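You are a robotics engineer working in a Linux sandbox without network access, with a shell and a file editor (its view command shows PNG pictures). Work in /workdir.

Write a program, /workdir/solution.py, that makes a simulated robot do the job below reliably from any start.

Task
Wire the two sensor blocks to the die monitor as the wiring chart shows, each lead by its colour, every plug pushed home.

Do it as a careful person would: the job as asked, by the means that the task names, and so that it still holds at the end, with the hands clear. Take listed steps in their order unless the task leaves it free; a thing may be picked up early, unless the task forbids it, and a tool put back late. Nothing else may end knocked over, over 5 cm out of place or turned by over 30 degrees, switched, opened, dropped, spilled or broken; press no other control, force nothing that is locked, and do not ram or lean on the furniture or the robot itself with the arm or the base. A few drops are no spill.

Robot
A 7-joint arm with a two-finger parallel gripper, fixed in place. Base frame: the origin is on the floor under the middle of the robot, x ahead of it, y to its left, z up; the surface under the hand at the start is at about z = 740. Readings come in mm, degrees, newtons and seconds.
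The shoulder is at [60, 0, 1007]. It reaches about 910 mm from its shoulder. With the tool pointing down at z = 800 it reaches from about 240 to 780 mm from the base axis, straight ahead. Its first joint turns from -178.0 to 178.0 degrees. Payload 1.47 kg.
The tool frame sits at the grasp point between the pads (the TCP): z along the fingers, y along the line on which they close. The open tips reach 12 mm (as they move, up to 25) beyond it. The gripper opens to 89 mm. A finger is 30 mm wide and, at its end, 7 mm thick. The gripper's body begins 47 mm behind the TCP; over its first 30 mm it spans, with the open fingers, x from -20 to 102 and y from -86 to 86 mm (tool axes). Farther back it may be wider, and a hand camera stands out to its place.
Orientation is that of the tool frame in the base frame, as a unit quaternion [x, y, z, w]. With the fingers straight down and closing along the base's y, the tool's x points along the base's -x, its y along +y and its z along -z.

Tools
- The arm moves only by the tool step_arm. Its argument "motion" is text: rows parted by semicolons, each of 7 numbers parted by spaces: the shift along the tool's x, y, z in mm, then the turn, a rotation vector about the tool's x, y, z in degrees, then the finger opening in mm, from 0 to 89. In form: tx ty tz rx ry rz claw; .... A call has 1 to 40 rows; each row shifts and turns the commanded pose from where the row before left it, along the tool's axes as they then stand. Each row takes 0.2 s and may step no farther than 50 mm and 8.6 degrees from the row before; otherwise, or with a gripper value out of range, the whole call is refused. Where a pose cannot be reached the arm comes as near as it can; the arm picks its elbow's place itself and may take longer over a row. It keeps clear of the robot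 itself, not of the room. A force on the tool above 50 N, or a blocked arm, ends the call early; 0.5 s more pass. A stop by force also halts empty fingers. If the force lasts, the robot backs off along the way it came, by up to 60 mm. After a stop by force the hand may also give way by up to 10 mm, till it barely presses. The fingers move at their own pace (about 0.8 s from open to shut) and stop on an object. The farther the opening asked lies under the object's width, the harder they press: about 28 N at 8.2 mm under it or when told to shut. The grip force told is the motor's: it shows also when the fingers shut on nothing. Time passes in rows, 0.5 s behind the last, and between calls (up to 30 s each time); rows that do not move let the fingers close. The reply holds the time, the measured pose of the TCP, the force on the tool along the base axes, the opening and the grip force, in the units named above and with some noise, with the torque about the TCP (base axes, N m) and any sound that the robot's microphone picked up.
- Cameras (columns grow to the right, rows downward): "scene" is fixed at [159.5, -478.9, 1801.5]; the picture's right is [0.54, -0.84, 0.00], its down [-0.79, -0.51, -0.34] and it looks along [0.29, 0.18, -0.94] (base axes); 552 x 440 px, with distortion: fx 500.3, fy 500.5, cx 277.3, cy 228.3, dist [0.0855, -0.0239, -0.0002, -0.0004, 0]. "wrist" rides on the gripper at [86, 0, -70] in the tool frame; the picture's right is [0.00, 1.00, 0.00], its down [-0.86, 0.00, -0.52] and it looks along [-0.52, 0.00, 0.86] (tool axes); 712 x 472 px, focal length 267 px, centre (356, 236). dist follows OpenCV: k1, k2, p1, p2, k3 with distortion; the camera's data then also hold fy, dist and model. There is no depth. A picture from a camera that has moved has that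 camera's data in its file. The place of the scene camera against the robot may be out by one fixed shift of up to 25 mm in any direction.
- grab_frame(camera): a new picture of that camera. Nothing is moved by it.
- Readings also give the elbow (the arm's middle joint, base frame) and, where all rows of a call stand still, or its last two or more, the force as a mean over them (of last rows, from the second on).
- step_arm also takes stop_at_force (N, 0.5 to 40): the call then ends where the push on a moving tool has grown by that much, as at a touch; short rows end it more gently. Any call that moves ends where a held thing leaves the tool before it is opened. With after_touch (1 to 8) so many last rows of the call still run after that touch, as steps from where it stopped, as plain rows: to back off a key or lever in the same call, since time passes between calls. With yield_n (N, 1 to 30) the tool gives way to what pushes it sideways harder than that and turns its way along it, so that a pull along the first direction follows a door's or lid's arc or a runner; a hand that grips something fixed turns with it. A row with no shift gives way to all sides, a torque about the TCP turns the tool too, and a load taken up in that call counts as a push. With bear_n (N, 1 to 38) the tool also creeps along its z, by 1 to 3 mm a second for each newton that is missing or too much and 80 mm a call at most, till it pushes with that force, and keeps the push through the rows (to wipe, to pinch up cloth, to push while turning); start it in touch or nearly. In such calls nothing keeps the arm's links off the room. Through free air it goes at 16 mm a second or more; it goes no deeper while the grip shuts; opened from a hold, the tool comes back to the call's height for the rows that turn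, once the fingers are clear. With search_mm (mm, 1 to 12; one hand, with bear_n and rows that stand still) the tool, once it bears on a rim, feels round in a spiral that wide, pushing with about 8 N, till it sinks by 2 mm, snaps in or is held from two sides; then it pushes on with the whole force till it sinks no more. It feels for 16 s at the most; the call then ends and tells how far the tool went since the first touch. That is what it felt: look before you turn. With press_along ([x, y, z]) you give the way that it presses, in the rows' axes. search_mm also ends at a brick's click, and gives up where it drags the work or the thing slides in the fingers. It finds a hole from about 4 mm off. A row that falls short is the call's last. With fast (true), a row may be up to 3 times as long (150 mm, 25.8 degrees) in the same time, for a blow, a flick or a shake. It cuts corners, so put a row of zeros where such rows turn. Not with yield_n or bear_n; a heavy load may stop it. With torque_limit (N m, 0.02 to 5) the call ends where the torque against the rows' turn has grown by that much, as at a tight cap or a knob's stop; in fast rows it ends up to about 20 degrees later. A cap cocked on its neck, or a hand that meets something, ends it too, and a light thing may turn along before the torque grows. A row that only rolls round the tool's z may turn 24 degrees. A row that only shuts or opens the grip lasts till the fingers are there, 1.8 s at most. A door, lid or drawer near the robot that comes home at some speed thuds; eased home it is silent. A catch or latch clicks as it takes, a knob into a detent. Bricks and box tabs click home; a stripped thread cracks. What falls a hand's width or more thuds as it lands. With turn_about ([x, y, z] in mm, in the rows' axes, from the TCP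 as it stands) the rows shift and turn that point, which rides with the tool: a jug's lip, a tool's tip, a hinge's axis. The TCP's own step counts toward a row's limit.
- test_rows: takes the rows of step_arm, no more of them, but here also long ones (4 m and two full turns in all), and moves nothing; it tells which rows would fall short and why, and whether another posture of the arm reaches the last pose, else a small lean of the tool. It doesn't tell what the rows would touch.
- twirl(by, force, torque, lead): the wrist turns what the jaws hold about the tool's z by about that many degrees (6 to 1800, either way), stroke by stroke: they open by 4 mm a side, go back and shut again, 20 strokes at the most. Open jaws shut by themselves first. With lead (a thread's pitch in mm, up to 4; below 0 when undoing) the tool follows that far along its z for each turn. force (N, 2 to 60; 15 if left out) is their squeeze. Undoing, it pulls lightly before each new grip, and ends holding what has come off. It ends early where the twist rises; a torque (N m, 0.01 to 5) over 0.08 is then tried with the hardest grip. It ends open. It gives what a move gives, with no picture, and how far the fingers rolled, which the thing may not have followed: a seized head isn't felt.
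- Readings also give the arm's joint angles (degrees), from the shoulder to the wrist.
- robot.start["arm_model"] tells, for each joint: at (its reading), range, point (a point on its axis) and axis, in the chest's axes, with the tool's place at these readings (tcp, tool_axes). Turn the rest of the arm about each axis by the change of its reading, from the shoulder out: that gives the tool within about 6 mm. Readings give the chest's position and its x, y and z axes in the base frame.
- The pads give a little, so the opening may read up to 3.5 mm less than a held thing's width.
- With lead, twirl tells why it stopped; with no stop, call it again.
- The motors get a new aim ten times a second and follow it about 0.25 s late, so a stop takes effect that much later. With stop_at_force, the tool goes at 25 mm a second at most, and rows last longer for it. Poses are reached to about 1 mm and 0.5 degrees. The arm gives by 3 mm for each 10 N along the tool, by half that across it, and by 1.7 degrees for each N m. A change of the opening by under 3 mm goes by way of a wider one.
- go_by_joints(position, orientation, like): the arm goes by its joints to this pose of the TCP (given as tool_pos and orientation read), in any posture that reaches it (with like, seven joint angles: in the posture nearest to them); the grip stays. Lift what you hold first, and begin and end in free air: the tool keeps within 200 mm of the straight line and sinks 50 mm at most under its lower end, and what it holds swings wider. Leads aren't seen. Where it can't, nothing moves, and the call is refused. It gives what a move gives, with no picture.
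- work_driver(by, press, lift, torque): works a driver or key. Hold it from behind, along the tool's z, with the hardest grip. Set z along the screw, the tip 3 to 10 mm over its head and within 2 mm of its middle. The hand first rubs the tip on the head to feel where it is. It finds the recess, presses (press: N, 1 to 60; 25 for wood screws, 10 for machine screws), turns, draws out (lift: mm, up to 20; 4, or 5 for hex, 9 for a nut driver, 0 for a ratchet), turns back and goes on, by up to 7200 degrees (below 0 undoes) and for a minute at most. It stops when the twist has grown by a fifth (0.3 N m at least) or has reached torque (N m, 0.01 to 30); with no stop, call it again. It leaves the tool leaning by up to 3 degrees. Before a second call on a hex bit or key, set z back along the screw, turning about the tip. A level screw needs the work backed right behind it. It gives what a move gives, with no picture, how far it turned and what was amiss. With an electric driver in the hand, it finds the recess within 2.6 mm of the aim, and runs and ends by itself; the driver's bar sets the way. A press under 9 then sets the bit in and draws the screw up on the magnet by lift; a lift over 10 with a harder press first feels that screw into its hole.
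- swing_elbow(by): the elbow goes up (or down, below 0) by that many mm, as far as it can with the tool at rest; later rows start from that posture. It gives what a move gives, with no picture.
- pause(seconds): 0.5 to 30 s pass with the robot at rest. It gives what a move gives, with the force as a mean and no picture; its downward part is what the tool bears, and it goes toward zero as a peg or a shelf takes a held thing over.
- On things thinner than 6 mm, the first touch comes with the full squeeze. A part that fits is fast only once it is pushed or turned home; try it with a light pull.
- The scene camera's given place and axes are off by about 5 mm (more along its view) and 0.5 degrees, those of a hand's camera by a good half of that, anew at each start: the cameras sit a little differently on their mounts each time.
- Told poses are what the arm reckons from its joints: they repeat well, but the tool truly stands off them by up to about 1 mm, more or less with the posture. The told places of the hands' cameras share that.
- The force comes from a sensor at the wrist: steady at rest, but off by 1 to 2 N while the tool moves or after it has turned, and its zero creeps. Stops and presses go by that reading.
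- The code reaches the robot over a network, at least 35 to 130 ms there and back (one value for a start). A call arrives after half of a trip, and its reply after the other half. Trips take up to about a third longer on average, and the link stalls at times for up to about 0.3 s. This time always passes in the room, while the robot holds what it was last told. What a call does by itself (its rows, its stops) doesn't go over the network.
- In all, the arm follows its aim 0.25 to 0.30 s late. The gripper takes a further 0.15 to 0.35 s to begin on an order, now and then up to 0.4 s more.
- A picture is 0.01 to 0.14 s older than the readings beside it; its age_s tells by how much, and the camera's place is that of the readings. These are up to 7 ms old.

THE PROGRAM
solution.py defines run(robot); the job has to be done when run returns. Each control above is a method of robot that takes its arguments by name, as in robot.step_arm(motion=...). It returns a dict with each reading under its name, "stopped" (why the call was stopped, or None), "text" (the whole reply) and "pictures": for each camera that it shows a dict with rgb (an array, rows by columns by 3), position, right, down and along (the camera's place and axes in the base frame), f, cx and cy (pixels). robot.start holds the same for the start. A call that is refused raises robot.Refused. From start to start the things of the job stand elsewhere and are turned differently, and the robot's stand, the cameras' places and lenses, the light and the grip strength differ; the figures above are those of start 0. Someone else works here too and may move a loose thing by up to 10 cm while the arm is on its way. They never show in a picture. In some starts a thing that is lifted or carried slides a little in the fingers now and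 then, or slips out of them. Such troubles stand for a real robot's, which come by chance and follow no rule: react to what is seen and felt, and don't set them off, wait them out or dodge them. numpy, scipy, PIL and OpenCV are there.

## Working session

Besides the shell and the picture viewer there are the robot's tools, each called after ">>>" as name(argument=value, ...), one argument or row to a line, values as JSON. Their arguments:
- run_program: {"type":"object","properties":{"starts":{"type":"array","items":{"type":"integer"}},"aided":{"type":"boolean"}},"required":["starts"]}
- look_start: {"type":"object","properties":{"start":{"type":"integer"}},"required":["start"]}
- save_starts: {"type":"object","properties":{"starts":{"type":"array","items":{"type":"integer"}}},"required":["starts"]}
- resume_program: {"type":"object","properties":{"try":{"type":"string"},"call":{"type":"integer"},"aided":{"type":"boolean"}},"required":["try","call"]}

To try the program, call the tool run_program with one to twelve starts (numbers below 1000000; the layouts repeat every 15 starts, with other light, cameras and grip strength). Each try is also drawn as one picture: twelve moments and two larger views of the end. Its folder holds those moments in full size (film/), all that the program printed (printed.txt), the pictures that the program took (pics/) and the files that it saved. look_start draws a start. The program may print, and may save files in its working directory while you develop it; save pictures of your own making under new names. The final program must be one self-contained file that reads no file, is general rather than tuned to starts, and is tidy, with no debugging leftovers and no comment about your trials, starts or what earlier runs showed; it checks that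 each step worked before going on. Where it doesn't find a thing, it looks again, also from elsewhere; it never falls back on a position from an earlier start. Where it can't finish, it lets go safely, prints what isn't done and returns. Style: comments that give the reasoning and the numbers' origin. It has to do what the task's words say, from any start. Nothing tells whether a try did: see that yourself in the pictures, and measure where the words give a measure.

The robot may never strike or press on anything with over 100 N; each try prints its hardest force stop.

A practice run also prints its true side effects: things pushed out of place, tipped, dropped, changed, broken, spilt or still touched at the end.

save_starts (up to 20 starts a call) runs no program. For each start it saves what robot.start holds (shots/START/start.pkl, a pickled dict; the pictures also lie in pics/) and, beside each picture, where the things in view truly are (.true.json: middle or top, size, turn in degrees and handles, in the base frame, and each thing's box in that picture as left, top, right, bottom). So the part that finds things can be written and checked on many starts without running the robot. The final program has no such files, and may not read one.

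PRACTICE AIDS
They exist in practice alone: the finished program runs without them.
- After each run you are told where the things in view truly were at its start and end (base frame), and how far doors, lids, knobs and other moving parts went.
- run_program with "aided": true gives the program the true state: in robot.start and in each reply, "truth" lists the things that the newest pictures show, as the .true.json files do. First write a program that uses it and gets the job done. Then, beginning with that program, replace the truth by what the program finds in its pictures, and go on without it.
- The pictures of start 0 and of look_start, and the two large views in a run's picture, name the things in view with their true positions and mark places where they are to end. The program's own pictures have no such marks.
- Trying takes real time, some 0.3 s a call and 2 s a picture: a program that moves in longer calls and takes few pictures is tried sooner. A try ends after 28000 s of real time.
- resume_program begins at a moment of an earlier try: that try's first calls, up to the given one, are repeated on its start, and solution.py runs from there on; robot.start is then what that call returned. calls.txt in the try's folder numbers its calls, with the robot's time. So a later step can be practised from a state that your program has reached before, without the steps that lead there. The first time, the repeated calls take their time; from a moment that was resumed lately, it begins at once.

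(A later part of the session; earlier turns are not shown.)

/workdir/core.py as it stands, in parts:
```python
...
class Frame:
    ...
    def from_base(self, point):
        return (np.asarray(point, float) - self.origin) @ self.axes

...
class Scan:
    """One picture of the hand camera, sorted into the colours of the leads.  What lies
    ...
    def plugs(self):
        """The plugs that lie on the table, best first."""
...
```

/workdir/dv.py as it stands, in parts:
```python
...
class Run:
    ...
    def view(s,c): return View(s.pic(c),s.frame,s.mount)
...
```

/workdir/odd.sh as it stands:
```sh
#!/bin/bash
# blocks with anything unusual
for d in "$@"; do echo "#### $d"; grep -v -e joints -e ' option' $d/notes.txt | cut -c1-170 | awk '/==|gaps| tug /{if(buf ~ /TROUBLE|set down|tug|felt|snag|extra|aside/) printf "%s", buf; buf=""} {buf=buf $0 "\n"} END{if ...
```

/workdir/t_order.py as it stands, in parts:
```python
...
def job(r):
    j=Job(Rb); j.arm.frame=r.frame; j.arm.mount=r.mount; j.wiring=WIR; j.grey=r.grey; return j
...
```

```bash
cd /workdir && grep -v joints runs/018_start50/notes.txt | head -30 | grep -v -e hold -e held | cut -c1-125; ./odd.sh runs/019_start73 runs/020_start58 | grep -v -e ' hold ' -e ' close ' -e ' held ' | cut -c1-110; python - <<'E'
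from t_order import *
r=Run('018_start50'); j=job(r)
for c in list(r.files)[:2]:
    sc=Scan(r.view(c),r.grey); print(c,[(p.colour,p.point[:2].round(),round(p.heading),round(p.score,2)) for p in sc.plugs() if p.point[1]<-280])
print([r.frame.from_base(l[2]['tool_pos']).round(1) for l in r.log[5:9]], r.log[7][2]['force'],r.log[7][2]['moment'])
E
```

```text
  2 option E [-38.3 -362.0] -57.1 0.88 0 0.00 0.44 (0.11 [0.00 0.00])
  2 == plug E green
  5 close (green [-38.3 -361.6 7.50] -57.9 0.97) (0.05 [-38.3 -361.6 27.0 -57.9 0.00 0.00] 24)
  8 width 24 short 7.10 0.10
  8 TROUBLE E no grip: the fingers stood 7 mm short and 24 mm apart
 13 option E [-38.1 -354.2] -54.1 0.87 0.00 0.00 7.88 None
 13 option F [-63.0 -328.5] -79.3 0.75 0.00 0.00 3.21 (5.16 [0.00 0.00])
 13 == plug F orange
 16 close (orange [-62.0 -330.7 7.50] -79.7 0.69) (6.54 [-63.8 -320.9 27.0 -79.7 0.00 0.00] 24)
 20 width 14.8 short 0.23 19.6
 27 pushed [18.7 0.43 -0.80 0.36 -0.57 0.11] [-1.34 0.49 -1.20] snap 14.4
 32 option E [-41.0 -221.9] 13.3 0.95 0 0 7.91 None
 36 gaps ()
 36 tug E [-41.0 -221.9 7.50] [-168.0 -192.0] [-45.0 30.0 0.00] 9.39 (0.00 [-168.0 -192.0 25.0 -102.0 0.00 0.00] 24)
 42 width 4.20 short 0.86 20.2
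 43 tugged [-185.5 -178.7 38.2] stopped in row 10: the force on the tool changed by as much as was asked; the commanded pose 
 49 option E [-59.5 -239.2] -1.96 0.93 0 0 9.60 None
 53 gaps ()
 53 tug E [-59.5 -239.2 7.50] [-149.8 -227.9] [-90.0 90.0 0.00] 7.62 (1.31 [-149.8 -227.9 25.0 -12.0 0.00 0.00] 24)
 59 width 3.40 short 0.28 20.1
 60 tugged [-234.8 -139.9 38.4] stopped in row 29: the force on the tool changed by as much as was asked; the commanded pose 
 66 option E [-164.0 -173.6] -47.7 0.84 0 0 6.14 (0.00 [0.00 0.00])
 66 == plug E green
 69 close (green [-163.9 -173.1 7.50] -47.9 0.85) (0.00 [-163.9 -173.1 27.0 -47.9 0.00 0.00] 24)
 73 width 14.1 short 0.52 19.7
 79 pushed [19.1 -0.56 -2.10 0.05 -0.59 0.37] [0.50 -0.64 -2.40] snap 14.1
#### runs/019_start73
  2 == plug 2 red
  8 width 24 short 7.85 0.00
  8 TROUBLE 2 no grip: the fingers stood 8 mm short and 24 mm apart
 14 == plug 3 blue
 21 width 13.9 short 0.73 28.1
 26 set down [-173.8 73.9 7.50] [-0.23 -0.96 0.60 -0.03 0.00 -0.16] 13.9
141 tug D [-206.9 -275.4 7.50] [-194.0 -220.0] [90.0 -60.0 0.00] 3.75 (1.24 [-194.0 -220.0 25.0 -102.0 0.00 0.
147 width 3.30 short 3.09 28.4
148 tugged [-102.6 -278.1 39.2] None 3.30
#### runs/020_start58
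  2 tug B [-77.8 289.9 7.50] [-108.0 228.0] [-105.0 -15.0 0.00] 8.87 (4.46 [-108.0 228.0 25.0 60.0 0.00 0.00] 
  8 width 3.90 short 0.56 27.7
  9 tugged [-194.9 214.5 37.8] stopped in row 23: the force on the tool changed by as much as was asked; the c
 69 == plug D white
 76 width 14.0 short 0.59 27.6
 81 set down [-165.9 -256.4 7.50] [0.64 -0.28 1.35 0.15 -0.02 0.51] 14.0
2 [('green', array([ -38., -362.]), -57, np.float64(0.88))]
5 [('green', array([ -38., -362.]), -58, np.float64(0.97)), ('orange', array([ -57., -317.]), 79, np.float64(0.63))]
[array([ -38.1, -362. ,   77.3]), array([ -37.6, -362.5,   35.5]), array([ -38.1, -363. ,   34. ]), array([ -38.2, -362. ,   34.9])] [0.3, -0.1, 1.5] [-0.04, 0.06, 0.0]
```

```bash
cd /workdir && ls && cat mk.sh final.sh && wc -l src/*
```

```text
__pycache__
ba.py
base.py
cal.pkl
core.py
dev_log.py
dev_res.py
dev_survey.py
dv.py
ed.py
ex1.py
ex2.py
ex3.py
ex4.py
ex5.py
fin.py
final.sh
lint.py
mk.sh
mkres.py
model.txt
mv.py
mv2.py
odd.sh
pics
rowf.py
rows.pkl
runs
shots
slides.py
solution.py
src
src_bak1
src_bak2
st1.py
st2.py
start0
t_cal.py
t_cal2.py
t_cal3.py
t_gap.py
t_held.py
t_held2.py
t_held3.py
t_held4.py
t_order.py
t_order2.py
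t_plugs.py
t_set.py
t_tug.py
util.py
v
#!/bin/bash
cd /workdir; cat src/*.py > core.py; cat src/*.py dev_log.py $@ > solution.py; python -m py_compile solution.py
#!/bin/bash
cd /workdir; cat src/*.py | grep -v '^ *note(' > ${1:-solution.py}; python -m py_compile ${1:-solution.py}
  133 src/10_head.py
  115 src/20_arm.py
  110 src/30_row.py
   57 src/40_chart.py
  151 src/50_plugs.py
   85 src/55_held.py
  181 src/60_grasp.py
  452 src/70_job.py
 1284 total
```

```bash
cd /workdir && ./final.sh fin.py && sed -n 1,420p fin.py
```

```text
"""Wire the two sensor blocks to the die monitor as the wiring chart shows.

The hand camera finds the row of boxes, calibrates itself on the socket rings and
reads the chart.  Then, plug by plug: look, grip from above, measure the plug in
the fingers, push it home, and check.  The plug's nose always points to the camera's
side of the hand: that way joint 7 works in the middle of its range.

Lengths are in mm, angles in degrees.  All planning is done in the work frame: its
origin is on the table under the middle of the monitor's front, x runs into the
sockets, y to the left, z up.  The sizes of boxes, plugs and fingers were measured
in close pictures of the calibrated hand camera.
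"""
import itertools
from collections import namedtuple

import cv2
import numpy as np
from scipy import ndimage, optimize
from scipy.spatial.transform import Rotation

# ---------------------------------------------------------------- the things
TABLE_Z = 740.0          # as the task gives it; refined from the sockets' height
SOCKET_Y = dict(zip("ABC123456DEF", (250, 210, 170, 100, 60, 20,
                                     -20, -60, -100, -170, -210, -250)))
SOCKET_Z = 40.0
HOLE_R, RING_R = 4.5, 10.5
BOX_TOP = 72.0
BOXES = ((148, 272, 58), (-126, 126, 88), (-272, -148, 58))   # y from, y to, depth
TABLE_EDGE = -255.0      # x of the table's near edge

# Places along a plug, forward from the middle of its coloured body.
TIP, COLLAR, BODY, BOOT_END = 37.0, 25.0, 15.0, -25.0
PLUG_R, NOSE_R, CABLE_R = 7.5, 4.0, 2.4
LEAD_LENGTH = 375.0      # along the cable, between the middles of its plugs
# What the gripper's opening may read on a plug's eight-sided body, and on a cable.
PLUG_WIDTHS, CABLE_WIDTHS = (12.0, 16.0), (1.0, 7.0)

# Hue bands of the leads once the table's own colour is divided out.
HUES = {"red": (-25, 12), "orange": (12, 33), "yellow": (33, 75),
        "green": (85, 180), "blue": (195, 255)}
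COLOURS = (*HUES, "white")

# ---------------------------------------------------------------- the robot
FINGER_TIP = 25.0        # nearly shut fingers end this far beyond the TCP
FINGER_HALF = 15.0       # half a finger's width
# A finger from its tip up: (height above the tip, thickness outward from the pad).
FINGER_SHAPE = ((0, 7), (16, 7), (17, 13), (37, 13), (43, 19), (50, 22), (57, 33), (72, 34))
WIDE_OPEN = 89.0
# A loose lead drags with under 1 N and the force reading drifts by 2 N in motion,
# while 9 N pull a plug out of its socket.  So this much (N) means a snag.
SNAG = 5.0


class Trouble(Exception):
    """A step did not work out; the message says what was seen or felt."""


def wrap(angle):
    return (angle + 180.0) % 360.0 - 180.0


def lengths(vectors):
    return np.linalg.norm(vectors, axis=-1)


def unit(vector):
    return vector / (np.linalg.norm(vector) + 1e-9)


def direction(heading):
    return np.array([np.cos(np.radians(heading)), np.sin(np.radians(heading)), 0.0])


def attitude(heading, tilt=0.0, roll=0.0):
    """Tool axes.  With no tilt or roll the fingers point down and the camera's side
    faces `heading`; tilt swings the fingers forward, roll swings them to the left."""
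    turn = Rotation.from_euler("ZXY", [heading, roll, -tilt], degrees=True)
    return turn.as_matrix() * [1.0, -1.0, -1.0]


class Frame:
    """A level frame, given by its origin and heading in the base frame."""

    def __init__(self, origin=(0.0, 0.0, TABLE_Z), heading=0.0):
        self.origin, self.heading = np.array(origin, float), float(heading)
        self.axes = Rotation.from_euler("z", heading, degrees=True).as_matrix()

    def from_base(self, point):
        return (np.asarray(point, float) - self.origin) @ self.axes

    def to_base(self, point):
        return self.axes @ np.asarray(point, float) + self.origin


class View:
    """A picture with its camera's place in a frame.  `mount` corrects the told place:
    a shift and a rotation vector, both in the camera's axes."""

    def __init__(self, picture, frame, mount=np.zeros(6)):
        self.picture, self.rgb = picture, picture["rgb"]
        told = np.array([picture["right"], picture["down"], picture["along"]], float).T
        self.origin = frame.from_base(picture["position"] + told @ mount[:3])
        self.axes = frame.axes.T @ told @ Rotation.from_rotvec(mount[3:], degrees=True).as_matrix()

    def project(self, points):
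        """Pixels of points; what lies behind or far beside the view lands outside it."""
        c = (np.asarray(points, float) - self.origin) @ self.axes
        n = np.clip(c[..., :2] / np.maximum(c[..., 2:], 1e-3), -20, 20)
        pic = self.picture
        if "dist" in pic:    # only the radial terms matter at the scene camera's accuracy
            r2 = np.minimum((n ** 2).sum(-1, keepdims=True), 1.0)
            n = n * (1 + pic["dist"][0] * r2 + pic["dist"][1] * r2 ** 2)
        return n * pic["f"] + [pic["cx"], pic["cy"]]

    def shows(self, points, border=2):
        px = self.project(points)
        return ((px > border) & (px < np.array(self.rgb.shape[1::-1]) - 1 - border)).all(-1)

    def sample(self, points, image=None):
        """The picture (or an image laid over it) at a two-dimensional array of points."""
        px = self.project(points).astype(np.float32)
        image = self.rgb if image is None else image
        return cv2.remap(image.astype(np.float32), px[..., 0], px[..., 1], cv2.INTER_LINEAR)


def level_grid(xs, ys, z):
    return np.stack(np.broadcast_arrays(xs[:, None], ys[None, :], float(z)), -1)


def socket_point(name):
    return np.array([0.0, SOCKET_Y[name], SOCKET_Z])


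# ================================================================ moving
class Arm:
    """Moves through poses (x, y, z, heading, tilt, roll) of the work frame.  Headings
    are not wrapped, so the caller decides which way round the wrist turns."""

    def __init__(self, robot):
        self.robot, self.reply = robot, robot.start
        self.frame, self.mount = Frame(), np.zeros(6)
        self.claw, self.heading = WIDE_OPEN, 0.0
        self.popped = False         # whether a plug was heard to come out of its socket
        model = robot.start["arm_model"]
        shoulder, elbow, wrist, flange = (np.array(model["point"][i]) for i in (1, 3, 4, 6))
        self.shoulder = shoulder + robot.start["chest position"]
        self.span = np.linalg.norm(elbow - shoulder) + np.linalg.norm(wrist - elbow)
        tool_z = np.array(model["axis"][6])
        self.hand_length = (model["tcp"] - wrist) @ tool_z
        self.wrist_offset = np.linalg.norm(np.cross(flange - wrist, tool_z))

    @property
    def position(self):
        return self.frame.from_base(self.reply["tool_pos"])

    @property
    def axes(self):
        return self.frame.axes.T @ Rotation.from_quat(self.reply["orientation"]).as_matrix()

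    @property
    def pose(self):
        turn = Rotation.from_matrix(self.axes * [1.0, -1.0, -1.0])
        heading, roll, pitch = turn.as_euler("ZXY", degrees=True)
        return np.array([*self.position, self.heading + wrap(heading - self.heading), -pitch, roll])

    def reaches(self, pose, spare=15.0):
        """Whether the wrist's centre stays `spare` short of the stretched arm."""
        tool_z = attitude(*pose[3:])[:, 2]
        ray = pose[:3] - self.hand_length * tool_z - self.frame.from_base(self.shoulder)
        across = np.linalg.norm(np.cross(ray, tool_z)) - self.wrist_offset
        return np.hypot(ray @ tool_z, across) < self.span - spare

    def bearing(self, point):
        """The heading at which joint 7 stands mid-range with the hand at this point."""
        ray = np.asarray(point)[:3] - self.frame.from_base(self.shoulder)
        return np.degrees(np.arctan2(ray[1], ray[0]))

    def swing_to(self, pose):
        """Go by the joints, into the elbow-up posture with joint 7 mid-range."""
        pose = np.asarray(pose, float)
        turn = Rotation.from_matrix(self.frame.axes @ attitude(*pose[3:]))
        bearing = self.bearing(pose)
        like = [wrap(self.frame.heading + bearing), 0, 0, 115, 0, 65 - pose[4], bearing - pose[3]]
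        try:
            self.reply = self.robot.go_by_joints(position=self.frame.to_base(pose[:3]).tolist(),
                                                 orientation=turn.as_quat().tolist(),
                                                 like=[float(a) for a in like])
            self.heading = pose[3]
        except self.robot.Refused:
            self.move(pose)
        self.confirm(pose, 15)

    def go(self, *poses, **options):
        """A move through free air, which has to arrive."""
        stopped = self.move(*poses, **options)
        if stopped:
            raise Trouble(stopped)
        self.confirm(poses[-1], 5)

    def confirm(self, pose, tolerance):
        miss = np.linalg.norm(self.position - pose[:3])
        if miss > tolerance or np.abs(wrap(self.pose[3:] - pose[3:])).max() > tolerance:
            raise Trouble(f"the hand did not get to its pose ({miss:.0f} mm off)")

    def move(self, *poses, step=45.0, turn=8.0, rest=0, **options):
        """Straight legs through the poses, `step` mm and `turn` degrees a row at most.
        Returns why the arm stopped early, or None."""
        path = [self.pose]
        for goal in poses:
            start, leg = path[-1], np.asarray(goal, float) - path[-1]
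            count = int(np.ceil(max(np.linalg.norm(leg[:3]) / step, np.abs(leg[3:]).sum() / turn, 1)))
            path += [start + leg * (k + 1) / count for k in range(count)]
        path += [path[-1]] * rest
        for first in range(0, len(path) - 1, 40):        # a call takes 40 rows
            part, rows = path[first:first + 41], []
            for a, b in zip(part, part[1:]):
                axes = attitude(*a[3:])
                spin = Rotation.from_matrix(axes.T @ attitude(*b[3:])).as_rotvec(degrees=True)
                rows.append([*(axes.T @ (b[:3] - a[:3])), *spin])
            self.heading = (part[0][3] + part[-1][3]) / 2
            self.send(rows, **options)
            self.heading = self.pose[3]
            if self.reply["stopped"]:
                return self.reply["stopped"]
        return None

    def shift(self, offset, **options):
        return self.move(self.pose + [*offset, 0, 0, 0], **options)

    def send(self, rows, **options):
        motion = "; ".join(" ".join(f"{v:.3f}" for v in (*row, self.claw)) for row in rows)
        self.reply = self.robot.step_arm(motion=motion, **options)
        self.popped |= self.heard("pop")

    def heard(self, sound):
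        return sound in (self.reply.get("heard") or "")

    def grip(self, opening):
        """Set the fingers and wait for them; returns the opening that they reach."""
        self.claw = opening
        self.send([[0] * 6] * 2)
        return self.reply["opening"]

    def look(self, camera="wrist"):
        picture = self.robot.grab_frame(camera=camera)["pictures"][camera]
        return View(picture, self.frame, self.mount if camera == "wrist" else np.zeros(6))


# ================================================================ finding the boxes
def row_template(cell, heading):
    """The boxes' tops from above, as brightness and blueness, with their outline."""
    r = np.arange(-int(300 / cell), int(300 / cell) + 1) * cell
    points = level_grid(r, r, 0) @ attitude(heading)
    x, y = points[..., 0], np.abs(points[..., 1])
    block = (y > 148) & (y < 272)
    look = np.zeros(x.shape + (2,), np.float32)
    look[block & (x > 0) & (x < 58)] = (0.0, 1.2)                                  # blue case
    look[(x > 6) & (x < 53) & ((y < 120) | ((y > 155) & (y < 265)))] = (0.7, -0.2)  # labels
    look[(x > 59) & (x < 82) & (y < 75)] = (0.3, -0.3)                              # display
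    look[(x < -1) & (block | (y < 126))] = (-0.6, 0.0)                              # black fronts
    return look, (y < 290) & (x > -10) & (x < np.where(y < 135, 92, 62))


def match_row(view, centre, half, cell, headings):
    """The best normalised correlation of the template with the view laid flat at the
    height of the boxes' tops: (score, x, y, heading)."""
    r = np.arange(-half - 300, half + 300 + cell, cell)
    grid = level_grid(centre[0] + r, centre[1] + r, BOX_TOP)
    log = np.log(view.sample(grid, cv2.GaussianBlur(view.rgb, (0, 0), 0.7)) + 12)
    seen = view.shows(grid)
    if not seen.any():
        return 0.0, *centre, 0.0
    flat = np.dstack([log.mean(2), 1.5 * (log[..., 2] - log[..., 0])])
    flat = np.where(seen[..., None], flat - np.median(flat[seen], 0), 0).astype(np.float32)
    best = (0.0, *centre, 0.0)
    for heading in headings:
        look, outline = row_template(cell, heading)
        look = (look - look[outline].mean(0)) * outline[..., None]
        mask, count = outline.astype(np.float32), outline.sum()
        power, first, second = (cv2.matchTemplate(np.ascontiguousarray(layer), mask, cv2.TM_CCORR)
                                for layer in ((flat ** 2).sum(2), flat[..., 0], flat[..., 1]))
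        spread = power - (first ** 2 + second ** 2) / count + 0.02 * count
        score = cv2.matchTemplate(flat, look, cv2.TM_CCORR) / np.sqrt(spread * (look ** 2).sum())
        i, j = np.unravel_index(score.argmax(), score.shape)
        middle = len(look) // 2
        best = max(best, (float(score[i, j]), *grid[i + middle, j + middle, :2], heading))
    return best


def spot_row(view):
    """The row of boxes anywhere within the arm's reach: (score, x, y, heading)."""
    _, x, y, heading = match_row(view, (0.0, 0.0), 850, 7.0, np.arange(0.0, 360.0, 3.0))
    return match_row(view, (x, y), 20, 2.0, heading + np.arange(-3, 3.1, 0.5))


def ring_pixel(view, name, slack):
    """Where the picture shows the middle of a socket's ring, or None.  The front is
    laid flat around the expected place, then a circle is fitted to the ring's rim."""
    centre, cell = socket_point(name), 0.25
    ray = centre - view.origin
    if not view.shows(centre, 12) or ray[0] < 0.25 * np.linalg.norm(ray):
        return None
    r = np.arange(-14 - slack, 14 + slack + cell, cell)
    patch = view.sample(centre + np.stack(np.broadcast_arrays(0.0, r[None, :], r[:, None]), -1))
    patch = ndimage.gaussian_filter(patch.mean(2), 1.5)
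    half = int(14 / cell)
    radius = np.hypot(*np.mgrid[-half:half + 1, -half:half + 1]) * cell
    ring = ndimage.gaussian_filter(((radius > HOLE_R) & (radius < RING_R)).astype(np.float32), 3)
    _, score, _, corner = cv2.minMaxLoc(cv2.matchTemplate(patch, ring, cv2.TM_CCOEFF_NORMED))
    if score < 0.7:
        return None
    col, row = np.add(corner, half)
    angles = np.radians(np.arange(145, 396, 7))     # the socket's name touches the ring's top
    radii = RING_R + np.arange(-2, 2.01, 0.1)
    spokes = ndimage.map_coordinates(patch, [row + np.outer(np.sin(angles), radii) / cell,
                                             col + np.outer(np.cos(angles), radii) / cell], order=1)
    drop = np.clip(-np.diff(spokes), 0, None) ** 2
    rim = drop @ (radii[1:] + radii[:-1]) / 2 / (drop.sum(1) + 1e-9)
    design = np.c_[np.cos(angles), np.sin(angles), np.ones(len(angles))]
    fit = np.linalg.lstsq(design, rim, rcond=None)[0]
    if np.std(design @ fit - rim) > 0.35 or abs(fit[2] - RING_R) > 1.0:
        return None
    return view.project(centre + [0.0, r[col] + fit[0], r[row] + fit[1]])


def fit_row(pictures, frame, mount, slack, freedom=1.0):
    """Fit the work frame and the camera's mount to the rings in the pictures.  Returns
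    both, and for each picture the number of rings that agree within 1.5 mm.  Only views
    from several headings can tell the mount's error; else give it little `freedom`."""
    sightings = []
    for picture in pictures:
        view = View(picture, frame, mount)
        found = {name: ring_pixel(view, name, slack) for name in SOCKET_Y}
        names = [name for name in found if found[name] is not None]
        sightings.append((picture, np.reshape([socket_point(name) for name in names], (-1, 3)),
                          np.reshape([found[name] for name in names], (-1, 2))))

    def misses(x):
        for picture, points, pixels in sightings:
            view = View(picture, Frame(x[:3], x[3]), x[4:])
            scale = np.linalg.norm(points - view.origin, axis=1)[:, None] / picture["f"]
            yield (view.project(points) - pixels) * scale

    # The arm's own errors change with its posture, so the views that count most are
    # those from the height at which the plugs are put in, with the camera some 190 mm up.
    weights = [(190 / (picture["position"][2] - TABLE_Z)) ** 2 for picture in pictures]

    def residuals(x):
        # The task gives the mount's error as some 3 mm and 0.3 degrees; rings are good to 0.3 mm.
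        priors = np.r_[x[4:7] / 10, x[7:] / 1.0] / freedom
        rings = np.concatenate([weight * miss for weight, miss in zip(weights, misses(x))])
        return np.r_[rings.ravel(), priors, (x[2] - TABLE_Z) / 2]

    x = optimize.least_squares(residuals, np.r_[frame.origin, frame.heading, mount],
                               loss="soft_l1", f_scale=0.4).x
    return Frame(x[:3], x[3]), x[4:], [int((np.linalg.norm(m, axis=1) < 1.5).sum()) for m in misses(x)]


# ================================================================ colours and the chart
def ramp(value, low, high):
    return np.clip((value - low) / (high - low), 0.0, 1.0)


def colour_layers(ratio):
    """How much each pixel has of each lead's hue, from 0 to 1.  `ratio` is the picture
    divided by a grey thing in it, which takes out the camera's cast and brightness."""
    hue, saturation, value = cv2.split(cv2.cvtColor(ratio.astype(np.float32), cv2.COLOR_RGB2HSV))
    chroma = saturation * value
    # Blur spreads a strong colour; its true edge is where it has fallen to about half.
    inside = ramp(chroma / (cv2.dilate(chroma, np.ones((5, 5))) + 1e-6), 0.3, 0.6)
    strength = inside * ramp(saturation, 0.25, 0.45) * ramp(chroma, 0.12, 0.25)
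    return {colour: strength * ((hue - low) % 360 < high - low) for colour, (low, high) in HUES.items()}


def read_chart(rgb):
    """{socket: colour} from a picture of the chart, or None.  The chart draws the
    sockets as twelve black dots in a row, in the boxes' order, and each lead as a
    line that leaves its two dots downward."""
    rgb = cv2.GaussianBlur(rgb, (0, 0), 0.8)
    value = rgb.max(2)
    paper = cv2.morphologyEx(value, cv2.MORPH_CLOSE, np.ones((27, 27), np.uint8))
    depth = ndimage.distance_transform_edt((value < 0.55 * paper) & (paper > 0.6 * np.percentile(value, 97)))
    cores, count = ndimage.label((depth > 2.5) & (depth > ndimage.maximum_filter(depth, 11) - 1))
    if not 12 <= count <= 250:
        return None
    index = np.arange(1, count + 1)
    dots = np.array(ndimage.center_of_mass(depth, cores, index))[:, ::-1]
    radii = np.array(ndimage.maximum(depth, cores, index))
    for a, b in itertools.permutations(dots, 2):
        if b[0] - a[0] < 100:
            continue
        along = (b - a) / np.linalg.norm(b - a)
        down = np.array([-along[1], along[0]])
        place = (dots - a) @ along
        row = np.flatnonzero((np.abs((dots - a) @ down) < 2.5) & (place > -1) & (place < (b - a) @ along + 1))
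        if len(row) != 12:
            continue
        row = row[np.argsort(place[row])]
        # The sheet's white is read between the boxes, in the gaps after C and after 6.
        gaps = np.round((dots[row[[2, 8]]] + dots[row[[3, 9]]]) / 2).astype(int)
        layers = colour_layers(rgb / np.maximum(cv2.blur(rgb, (3, 3))[gaps[:, 1], gaps[:, 0]].mean(0), 1))
        u, v = np.meshgrid(np.linspace(-1, 1, 13), np.linspace(1.2, 2.0, 6))
        wiring = {}
        for name, k in zip(SOCKET_Y, row):
            stub = dots[k] + radii[k] * (u[..., None] * along + v[..., None] * down)
            share = {colour: ndimage.map_coordinates(layer, stub.T[::-1], order=1).mean()
                     for colour, layer in layers.items()}
            colour = max(share, key=share.get)
            wiring[name] = colour if share[colour] > 0.1 else "white"
        # Each lead has to run from the monitor to a block.
        if all(sorted(wiring[name] for name in ends) == sorted(COLOURS) for ends in ("123456", "ABCDEF")):
            return wiring
    return None


# ================================================================ finding the plugs
Plug = namedtuple("Plug", "colour point heading score")     # point: the middle of its body


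def patch(along, across, radius=0.0):
```

```bash
cd /workdir && sed -n 420,830p fin.py
```

```text
def patch(along, across, radius=0.0):
    """Sample places (forward, sideways, up) on both sides of a plug's axis, on the
    upper side of a part with this radius."""
    return np.array([(u, side * v, np.sqrt(max(radius ** 2 - v ** 2, 0)))
                     for u in along for v in across for side in (-1, 1)])


# What a plug looks like from above: (layer, weight, places); "own" is the lead's colour.
PLUG_LOOK = (("own", 0.7, patch(np.linspace(-14, 14, 8), (2, 6.3), PLUG_R)),    # body
             ("own", 0.1, patch((-19, -23), (1.5,), 4)),                        # boot
             ("own", -0.7, patch(np.linspace(-20, 20, 7), (9, 12))),            # table beside it
             ("own", -0.3, patch((-21, -25), (7,))),                            # ... and the boot
             ("own", -0.4, patch((29, 33, 38), (1, 6))),                        # nothing ahead
             ("hued", -0.2, patch((17, 21), (2, 5), PLUG_R)),                   # metal collar
             ("dark", 0.2, patch((29, 32, 35), (1.5,), NOSE_R)))                # black nose


def without(plugs, plug):
    """The plugs other than this one."""
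    return [other for other in plugs
            if other.colour != plug.colour or np.linalg.norm(other.point - plug.point) > 20]


def box_corners(box, grow=0.0):
    low, high, depth = box
    return np.array(list(itertools.product((-grow, depth + grow), (low - grow, high + grow),
                                           (0.0, BOX_TOP + grow))))


def seated_corners(name):
    """The corners of the space that a plug takes up in front of its socket."""
    return socket_point(name) + list(itertools.product((BOOT_END - COLLAR, 0), (-8, 8), (-7, 7)))


def table_grey(view):
    """The colour of the bare table in front of the boxes."""
    grid = level_grid(np.arange(-220.0, -30.0, 4.0), np.arange(-450.0, 450.0, 4.0), 0)
    return np.maximum(np.median(view.sample(grid)[view.shows(grid)], 0), 1.0)


class Scan:
    """One picture of the hand camera, sorted into the colours of the leads.  What lies
    within the outline of each set of corners in `ignore` is left out."""

    def __init__(self, view, grey, ignore=()):
        self.view = view
        ratio = cv2.GaussianBlur(view.rgb.astype(np.float32), (0, 0), 0.6) / grey
        free = np.ones(ratio.shape[:2], np.float32)
        free[int(view.picture["cy"] + 0.7 * view.picture["f"]):] = 0     # the gripper's white body
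        for corners in ignore:
            cv2.fillConvexPoly(free, cv2.convexHull(np.round(view.project(corners)).astype(np.int32)), 0)
        layers = colour_layers(ratio)
        layers["hued"] = sum(layers.values())
        # White plastic is about twice as bright as the table around it, the nose half as
        # bright.  That has to be judged locally, since the hand shades what is near it.
        bright = ratio.mean(2)
        table = free * (bright > 0.45) * (bright < 1.4) * (layers["hued"] < 0.1)
        local = (cv2.blur(bright * table, (71, 71)) + 0.02) / (cv2.blur(table, (71, 71)) + 0.02)
        layers["white"] = ramp(ratio.min(2) / local, 1.25, 1.55) * (1 - layers["hued"])
        layers["dark"] = ramp(-ratio.max(2) / local, -0.85, -0.55)
        layers["bright"] = bright / local
        self.layers = {name: layer * free for name, layer in layers.items()}

    def read(self, layer, points):
        px = self.view.project(points)
        return ndimage.map_coordinates(self.layers[layer], [px[..., 1], px[..., 0]], order=1)

    def likeness(self, colour, places, height=PLUG_R):
        """How well a level plug of this colour fits at each (x, y, heading): 1 at best."""
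        cos, sin = np.cos(np.radians(places[:, 2:])), np.sin(np.radians(places[:, 2:]))
        total = 0.0
        for layer, weight, spots in PLUG_LOOK:
            u, v, w = spots.T
            points = np.stack(np.broadcast_arrays(places[:, :1] + cos * u - sin * v,
                                                  places[:, 1:2] + sin * u + cos * v, height + w), -1)
            total = total + weight * self.read(colour if layer == "own" else layer, points).mean(1)
        return total

    def refine(self, colour, place):
        for step in (1.6, 0.8, 0.4):
            places = place + (np.indices((7, 7, 7)).reshape(3, -1).T - 3) * [step, step, 2 * step]
            scores = self.likeness(colour, places)
            place = np.average(places, 0, np.exp((scores - scores.max()) / 0.01))
        return Plug(colour, np.array([*place[:2], PLUG_R]), wrap(place[2]), scores.max())

    def plugs(self):
        """The plugs that lie on the table, best first."""
        grid = level_grid(np.arange(-330.0, 126.0, 2.0), np.arange(-600.0, 600.0, 2.0), PLUG_R)
        found = []
        for colour in COLOURS:
            thick = cv2.blur(self.view.sample(grid, self.layers[colour]), (6, 6))   # cables are thinner
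            spots = grid[::2, ::2][thick[::2, ::2] > 0.6][:, :2]
            places = np.array([(*spot, heading) for spot in spots[::1 + len(spots) // 1500]
                               for heading in range(0, 360, 15)]).reshape(-1, 3)
            scores = self.likeness(colour, places)
            for _ in range(4):
                if not (scores > 0.3).any():
                    break
                found.append(self.refine(colour, places[scores.argmax()]))
                scores[np.linalg.norm(places[:, :2] - found[-1].point[:2], axis=1) < 30] = 0
        # A whole plug scores about 0.9, a half-covered one 0.5, a bend of a cable less.
        return sorted((plug for plug in found if plug.score > 0.45), key=lambda plug: -plug.score)

    def cable(self, colour):
        """Straight stretches of a lead's cable, each in the form of a Plug."""
        grid = level_grid(np.arange(-280.0, 120.0, 2.0), np.arange(-600.0, 600.0, 2.0), CABLE_R)
        spots = grid[self.view.sample(grid, self.layers[colour]) > 0.6]
        spots = spots[::1 + len(spots) // 1500]
        headings = np.arange(0, 180, 6.0)
        scores = np.zeros((len(headings), len(spots)))
        for score, heading in zip(scores, headings):
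            for across, weight in ((0.5, 1), (6, -1)):
                offsets = patch(np.linspace(-15, 15, 7), (across,)) @ attitude(heading).T
                score += weight * self.read(colour, spots[:, None] + offsets).mean(1)
        found = []
        for k in np.argsort(-scores.max(0)):
            if scores[:, k].max() > 0.6 and all(np.linalg.norm(spots[k] - p.point) > 15 for p in found):
                found.append(Plug(colour, spots[k], headings[scores[:, k].argmax()], scores[:, k].max()))
        return found

    def room(self, colour, points):
        """How far these places on the table are from the leads of other colours, and from
        the strip in front of the boxes that the seated plugs overhang."""
        grid = level_grid(np.arange(TABLE_EDGE + 8, 120, 2.0), np.arange(-600.0, 600.0, 2.0), 2 * CABLE_R)
        taken = self.view.sample(grid, sum(self.layers[other] for other in COLOURS if other != colour)) > 0.6
        taken |= (grid[..., 0] > BOOT_END - COLLAR) & (np.abs(grid[..., 1]) < BOXES[0][1])
        cells = np.moveaxis(points - grid[0, 0], -1, 0)[:2] / 2
        return 2 * ndimage.map_coordinates(ndimage.distance_transform_edt(~taken), cells, order=1, mode="nearest")

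    def gap(self, name, colour):
        """How far a plug of this colour stands out from being home in this socket, or
        None if there is no such plug.  It is judged by where its body meets its collar."""
        gaps = np.arange(-4.0, 14.0, 0.25)
        centres = socket_point(name) - np.outer(COLLAR + gaps, [1, 0, 0])

        def cover(layer, along):
            return self.read(layer, centres[:, None] + patch(along, (1, 2.5, 4), PLUG_R)).mean(1)

        # The collar may shine enough to pass for white, but the body is brighter still.
        layer = "bright" if colour == "white" else colour
        body = cover(colour, np.linspace(-14, 14, 8))
        score = cover(layer, (BODY - 1.2, BODY - 0.4)) - cover(layer, (BODY + 0.4, BODY + 1.2)) + body
        if body[score.argmax()] < 0.6:
            return None
        return np.average(gaps, weights=np.exp((score - score.max()) / 0.05))


# ================================================================ the plug in the fingers
# A hold is (x, y, z, pitch): the middle of the plug's body in the tool frame, and how
# far its nose dips along the fingers.
def in_tool(hold, places):
    """Tool coordinates of places (forward, sideways, up) on a held plug."""
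    x, y, z, pitch = np.moveaxis(np.asarray(hold, float)[..., None], -2, 0)
    cos, sin = np.cos(np.radians(pitch)), np.sin(np.radians(pitch))
    u, v, w = np.reshape(places, (-1, 3)).T
    return np.stack([x + cos * u + sin * w, y + v, z + sin * u - cos * w], -1)


def tip_of(hold):
    return in_tool(hold, [TIP, 0, 0])[..., 0, :]


# Edges of a held plug as the camera sees it: (places, outward direction, spread in pixels).
HELD_EDGES = (
    (patch(np.linspace(31, 35, 5), (NOSE_R - 0.1,)), (0, 1, 0), 0.35),                  # nose's sides
    (patch((TIP,), (0.3, 1.0), 2.2) * [1, 1, -1], (1, 0, 0), 0.35),                     # its flat end
    (patch((BODY + 0.1,), (0.7, 2.2, 4.0), PLUG_R), (1, 0, 0), 0.35),                   # body's front
    (patch((1.5 - BODY,), (4.6, 5.2, 5.8), PLUG_R - 0.3), (-1, 0, 0), 1.0),             # its shoulders
    (patch((COLLAR,), (4.6, 5.1, 5.6), PLUG_R - 0.8) * [1, 1, -1], (1, 0, 0), 0.8),     # collar's far rim
    (patch((COLLAR,), (3.2, 4.2, 5.2), PLUG_R - 0.2), (1, 0, 0), 0.8))                  # and near rim


def measure_hold(view, tcp, axes, colour, guess):
    """How the plug sits in the fingers, or None if it is not seen there.  The outline of
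    its nose gives the line of sight to the tip, the body's front edge the distance, the
    shoulders and the collar's face the pitch.  The guess counts while the picture agrees."""
    places = np.concatenate([edge[0] for edge in HELD_EDGES])
    part = np.concatenate([[k] * len(edge[0]) for k, edge in enumerate(HELD_EDGES)])
    outward = np.array([edge[1] for edge in HELD_EDGES], float)[part]
    outward[:, 1] *= np.sign(places[:, 1])
    spread = np.array([edge[2] for edge in HELD_EDGES])[part]

    def pixels(hold, points):
        return view.project(tcp + in_tool(hold, points) @ axes.T)

    rgb = cv2.GaussianBlur(view.rgb.astype(np.float32), (0, 0), 0.8)
    col, row = pixels(guess, [TIP, 0, 0])[0].astype(int)
    near = rgb[max(row - 40, 0):row + 10, col - 50:col + 50].reshape(-1, 3)
    ratio = rgb / np.maximum(np.median(near, 0), 1.0)             # the table around the nose is grey
    bright = body = ratio.mean(2)
    if colour != "white":
        tint = (ratio - bright[..., None]) / (ratio.max(2, keepdims=True) + 0.15)
        col, row = pixels(guess, [0, 0, PLUG_R])[0].astype(int)
        body = 1.5 * tint @ unit(tint[row - 8:row + 8, col - 8:col + 8].mean((0, 1)))
    # For each edge an image that falls across it; grey on grey may go either way.
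    images = np.stack([-bright, -bright, body, body, bright, bright])
    either_way = part >= (3 if colour == "white" else 4)
    normals = pixels(guess, places + 0.1 * outward) - pixels(guess, places)
    normals /= np.linalg.norm(normals, axis=1, keepdims=True)

    def contrast(px, span):
        """The fall from inside to outside of each edge, were it at these pixels."""
        inside, outside = (
            ndimage.map_coordinates(images, np.broadcast_arrays(part, at[..., 1], at[..., 0]), order=1)
            for at in (px - span * normals, px + span * normals))
        return np.where(either_way, np.abs(inside - outside), inside - outside)

    # First a coarse search, as the plug may have slid or turned between the pads.
    slides = np.array(list(itertools.product(np.arange(-15, 15, 0.6), np.arange(-2.4, 2.5, 0.8),
                                             np.arange(-12, 10, 1.5), range(-24, 37, 4))))
    holds = guess + slides
    scores = np.clip(contrast(pixels(holds, places), 1.5), -0.25, 0.25).mean(1)
    hold = holds[np.argmax(scores - np.abs(slides) @ [5e-4, 5e-4, 1e-3, 6e-4])]     # ties go to the guess
    steps = np.arange(-2.5, 2.51, 0.25)
    for _ in range(2):
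        px = pixels(hold, places)
        fall = contrast(px + steps[:, None, None] * normals, 0.75)
        weight = np.clip(fall - 0.6 * fall.max(0), 0, None) + 1e-9
        found = px + (steps @ weight / weight.sum(0))[:, None] * normals
        trust = ramp(fall.max(0), 0.02, 0.1)

        def misses(hold):
            return ((pixels(hold, places) - found) * normals).sum(1)

        def residuals(hold):
            return np.r_[misses(hold) * trust / spread, (hold - guess) / [2.5, 1.5, 1.2, 3.0]]

        hold = optimize.least_squares(residuals, hold, loss="cauchy").x
    seen = (trust > 0.5) & (np.abs(misses(hold)) < 1.0)
    return hold if seen[part < 2].mean() > 0.7 else None


# ================================================================ planning a grasp
Grasp = namedtuple("Grasp", "cost pose opening")


def hand_points(opening):
    """Points on the fingers and on the underside of the gripper's body, in the tool frame."""
    heights = np.r_[0:72:4.0, 17, 43, 50, 57]
    outer = opening / 2 + np.interp(heights, *np.transpose(FINGER_SHAPE))
    points = [(x, side * y, FINGER_TIP - h)
              for h, out in zip(heights, outer) for y in (opening / 2, (opening / 2 + out) / 2, out)
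              for x in (-FINGER_HALF, 0, FINGER_HALF) for side in (-1, 1)]
    # The task's figures: the body begins 47 mm behind the TCP and spans x from -20 to
    # 102, and y to 42 mm beyond the pads.
    points += [(x, y, -47) for x in np.linspace(-20, 102, 8)
               for y in np.linspace(-1, 1, 7) * (opening / 2 + 42)]
    return np.array(points, float)


def rod_distance(points, start, end):
    along = np.clip((points - start) @ (end - start) / np.sum((end - start) ** 2), 0, 1)
    return np.linalg.norm(points - start - along[..., None] * (end - start), axis=-1)


def path_distance(point, path):
    return min(rod_distance(point, a, b) for a, b in zip(path, path[1:]))


def box_distance(points):
    corners = [box_corners(box) for box in BOXES]
    gaps = [np.maximum(c.min(0) - points, points - c.max(0)) for c in corners]
    return np.min([np.linalg.norm(np.maximum(g, 0), axis=-1) + np.minimum(g.max(-1), 0) for g in gaps], 0)


def clearance(points, seated):
    """The least distance of these points from the boxes and from the plugs in their
    sockets, each with the stiff first 10 mm of its cable."""
    rods = [rod_distance(points, socket_point(name), socket_point(name) + [BOOT_END - COLLAR - 10, 0, 0]) - 8
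            for name in seated]
    return np.min([box_distance(points), *rods])


def clutter(scan, plug, others, along=0.0):
    """How much of other leads lies where the fingers would come down around this plug."""
    forward, left = direction(plug.heading), direction(plug.heading + 90)
    spots = patch(along + np.arange(-16, 17, 2.0), np.arange(1, 21, 2.0))
    points = plug.point + spots[:, :1] * forward + spots[:, 1:2] * left
    beside = np.abs(spots[:, 1]) > 10
    points[:, 2] = np.where(beside, 2 * CABLE_R, 2 * PLUG_R)
    counts = {"white": beside | (spots[:, 0] < BODY - 2), plug.colour: beside}     # the collar shines
    share = sum(scan.read(colour, points) * counts.get(colour, 1) for colour in COLOURS)
    # Fingers can shut above a cable, but not above another plug: that counts more.
    points[:, 2] = PLUG_R
    for other in others:
        ends = other.point + np.outer((BOOT_END + 6, TIP - 5), direction(other.heading))
        share += 3 * (rod_distance(points, *ends) < PLUG_R)
    return share.mean()


def plan_grasp(arm, scan, plug, others, seated, failed):
    """The best way to take a plug (or cable) that lies on the table, or None.  Straight
    down on its middle is best; the hand leans sideways to clear a box, forward to reach
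    farther, and moves along the plug to miss other leads and grasps that `failed`."""
    on_the_way_up = plug.point + np.outer((BOOT_END, 0, 20, TIP), direction(plug.heading)) + [0, 0, 32]
    if clearance(on_the_way_up, seated) < 2:
        return None
    bearing = arm.bearing(plug.point)
    heading = bearing + np.clip(wrap(plug.heading - bearing), -165, 165)     # joint 7 ends at 175
    mess = {along: clutter(scan, plug, others, along) for along in (0, -5, 4, -10, 12, 20, -18)}
    options = []
    rolls = range(-28, 29, 4) if plug.point[2] == PLUG_R else (0,)      # leaning fingers miss a cable
    for along, tilt, roll, opening in itertools.product(mess, (0, 10, 20, 30), rolls, (24, 20)):
        # Off the body, or leaning much, the grip only serves to move the plug to a better place.
        firm = -10 <= along <= 4 and abs(roll) + tilt / 2 <= 12
        cost = (30 * mess[along] + abs(along) / 10 + tilt / 10 + (roll / 10) ** 2 + (24 - opening) / 6
                + (0 if firm else 2))
        options.append((cost, along + 0.25 * tilt, tilt, roll, opening))
    hands = {opening: hand_points(opening) for opening in (24, 20)}
    best = None
    for cost, along, tilt, roll, opening in sorted(options):
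        if best and cost > best.cost:
            break
        axes = attitude(heading, tilt, roll)
        hand = hands[opening] @ axes.T
        # Down along the tool until the lowest corner of a finger is just over the table;
        # leaning costs depth, so the tips then go right down to it, as they do for a cable.
        aim = plug.point + along * direction(plug.heading)
        floor = max(aim[2] - 5.5 - abs(roll) / 6, 0.0)
        tcp = aim + axes[:, 2] * (floor - aim[2] - hand[:, 2].min()) / axes[2, 2]
        pose = np.array([*tcp, heading, tilt, roll])
        if not arm.reaches(pose):
            continue
        room = clearance(tcp + hand, seated)
        cost += max(5.0 - room, 0) / 2 + sum(4 * max(1 - np.linalg.norm(tcp - p) / 15, 0) for p in failed)
        if room > 0.5 and (not best or cost < best.cost):
            best = Grasp(cost, pose, opening)
    return best


def cable_path(name, other_end):
    """Roughly where a cable comes to lie once its plug is in this socket: it runs straight
    out for 90 mm, then bows away from the boxes on its way to the lead's other end."""
    y = SOCKET_Y[name]
    bow = (min(other_end[0] - 10, -160), y + np.clip((other_end[1] - y) / 2, -110, 110), PLUG_R)
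    return np.array([(0, y, PLUG_R), (-90, y, PLUG_R), bow])


def burial(plug, path):
    """How badly a cable along this path would hinder the grip on a plug, from 0 to 1.  The
    fingers need 20 mm around the plug's middle, and the path is good to some 30 mm.  Within
    120 mm of the boxes a cable arches stiffly; beyond, it lies on the table and gives way."""
    nearness = ramp(-path_distance(plug.point, path), -55, -25)
    return nearness * np.interp(plug.point[0], (-160, -120), (0.6, 1.0))


def plan_set_down(arm, scan, plug, other_end, others, paths):
    """A clear place near by, off these cable paths, from where this plug could be taken
    straight from above.  Its own cable should not trail over other plugs: that leaves it
    straight backward for some 70 mm before it heads for the lead's other end."""
    strangers = [other for other in others if other.colour != plug.colour]
    options = []
    for shift in itertools.product(np.arange(-150, 81, 10.0), np.arange(-110, 111, 10.0), [0.0]):
        moved = plug._replace(point=plug.point + shift)
        x, y, _ = moved.point
        trail = (moved.point, moved.point - 70 * direction(plug.heading), other_end)
        cost = (30 * clutter(scan, moved, others, 10) + 6 * sum(burial(moved, path) for path in paths)
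                + 6 * sum(ramp(-path_distance(other.point, trail), -40, -20) for other in strangers)
                + abs(np.linalg.norm(shift) - 45) / 25
                + max(abs(y) - max(abs(plug.point[1]), 100), 0) / 15     # outward would stretch the lead
                + max(-direction(plug.heading) @ shift - 30, 0) / 15     # backward would buckle it
                + max(x + 90, TABLE_EDGE + 45 - x, 0) / 3                # well away from boxes and edge
                + 5 * (not arm.reaches(np.array([x, y, 27, plug.heading, 0, 0]), 30)))
        options.append((cost, moved))
    return min(options, key=lambda option: option[0])[1]


def plan_pull(arm, scan, stretch, grasp, end, anchor, seated):
    """How to move the hand that holds this stretch of cable, so that the plug at `end`
    comes to lie in the open: (cost, shift).  The plug follows the fingers like a trailer.
    `anchor` is the lead's other plug."""
    steps = np.arange(-150, 151, 15.0)
    shifts = level_grid(steps, steps, 0).reshape(-1, 3)
    goals = stretch.point + shifts
    hands = np.linspace(stretch.point, goals, 11)[1:]
    link, plugs = max(np.linalg.norm(end - stretch.point), 45), end + 0 * shifts
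    for hand in hands:
        plugs += (hand - plugs) * np.clip(1 - link / (lengths(hand - plugs) + 1e-9), 0, 1)[:, None]
    room = scan.room(stretch.colour, np.r_[[plugs], hands])

    def under_arches(points):
        in_lane = np.any([np.abs(points[:, 1] - SOCKET_Y[name]) < 60 for name in seated], 0)
        return in_lane * ramp(points[:, 0], -190, -40)

    x, y, _ = plugs.T
    costs = (5 * ramp(-room[0], -45, -10) + link / 40           # the forecast is good to some 20 mm
             + 6 * under_arches(plugs) + 6 * under_arches(goals)
             + 3 * ramp(-room[1:].min(0), -18, -5)              # the fingers should sweep no other lead
             + np.maximum(lengths(goals - anchor) + link + 40 - LEAD_LENGTH, 0) / 8     # 40 for bends
             + np.abs(goals[:, 0] - np.clip(goals[:, 0], TABLE_EDGE + 20, -70))     # off edge and boxes
             + np.maximum(TABLE_EDGE + 45 - x, 0) / 3
             + np.maximum(np.abs(y) - 300, 0) / 20              # farther out, the arm may not reach
             + np.maximum(30 - lengths(plugs - end), 0) / 3 + lengths(shifts) / 100)
    best = next(k for k in np.argsort(costs) if arm.reaches(grasp.pose + [*shifts[k], 0, 0, 0]))
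    return costs[best], shifts[best]


def backed_off(pose, distance):
    """The pose drawn back along the tool's own axis."""
    return pose - [*(distance * attitude(*pose[3:])[:, 2]), 0, 0, 0]


def lined_up(name, tip, tilt, depth):
    """The pose that puts `tip` (tool frame) on a socket's axis, `depth` behind its front."""
    return np.array([*(socket_point(name) + [depth, 0, 0] - attitude(0, tilt) @ tip), 0, tilt, 0])


def fits_socket(name, tip, tilt):
    """Whether the hand stays off the box with the plug pushed home."""
    pose = lined_up(name, tip, tilt, TIP - COLLAR)
    return clearance(pose[:3] + hand_points(2 * PLUG_R) @ attitude(0, tilt).T, ()) > 2.5
```

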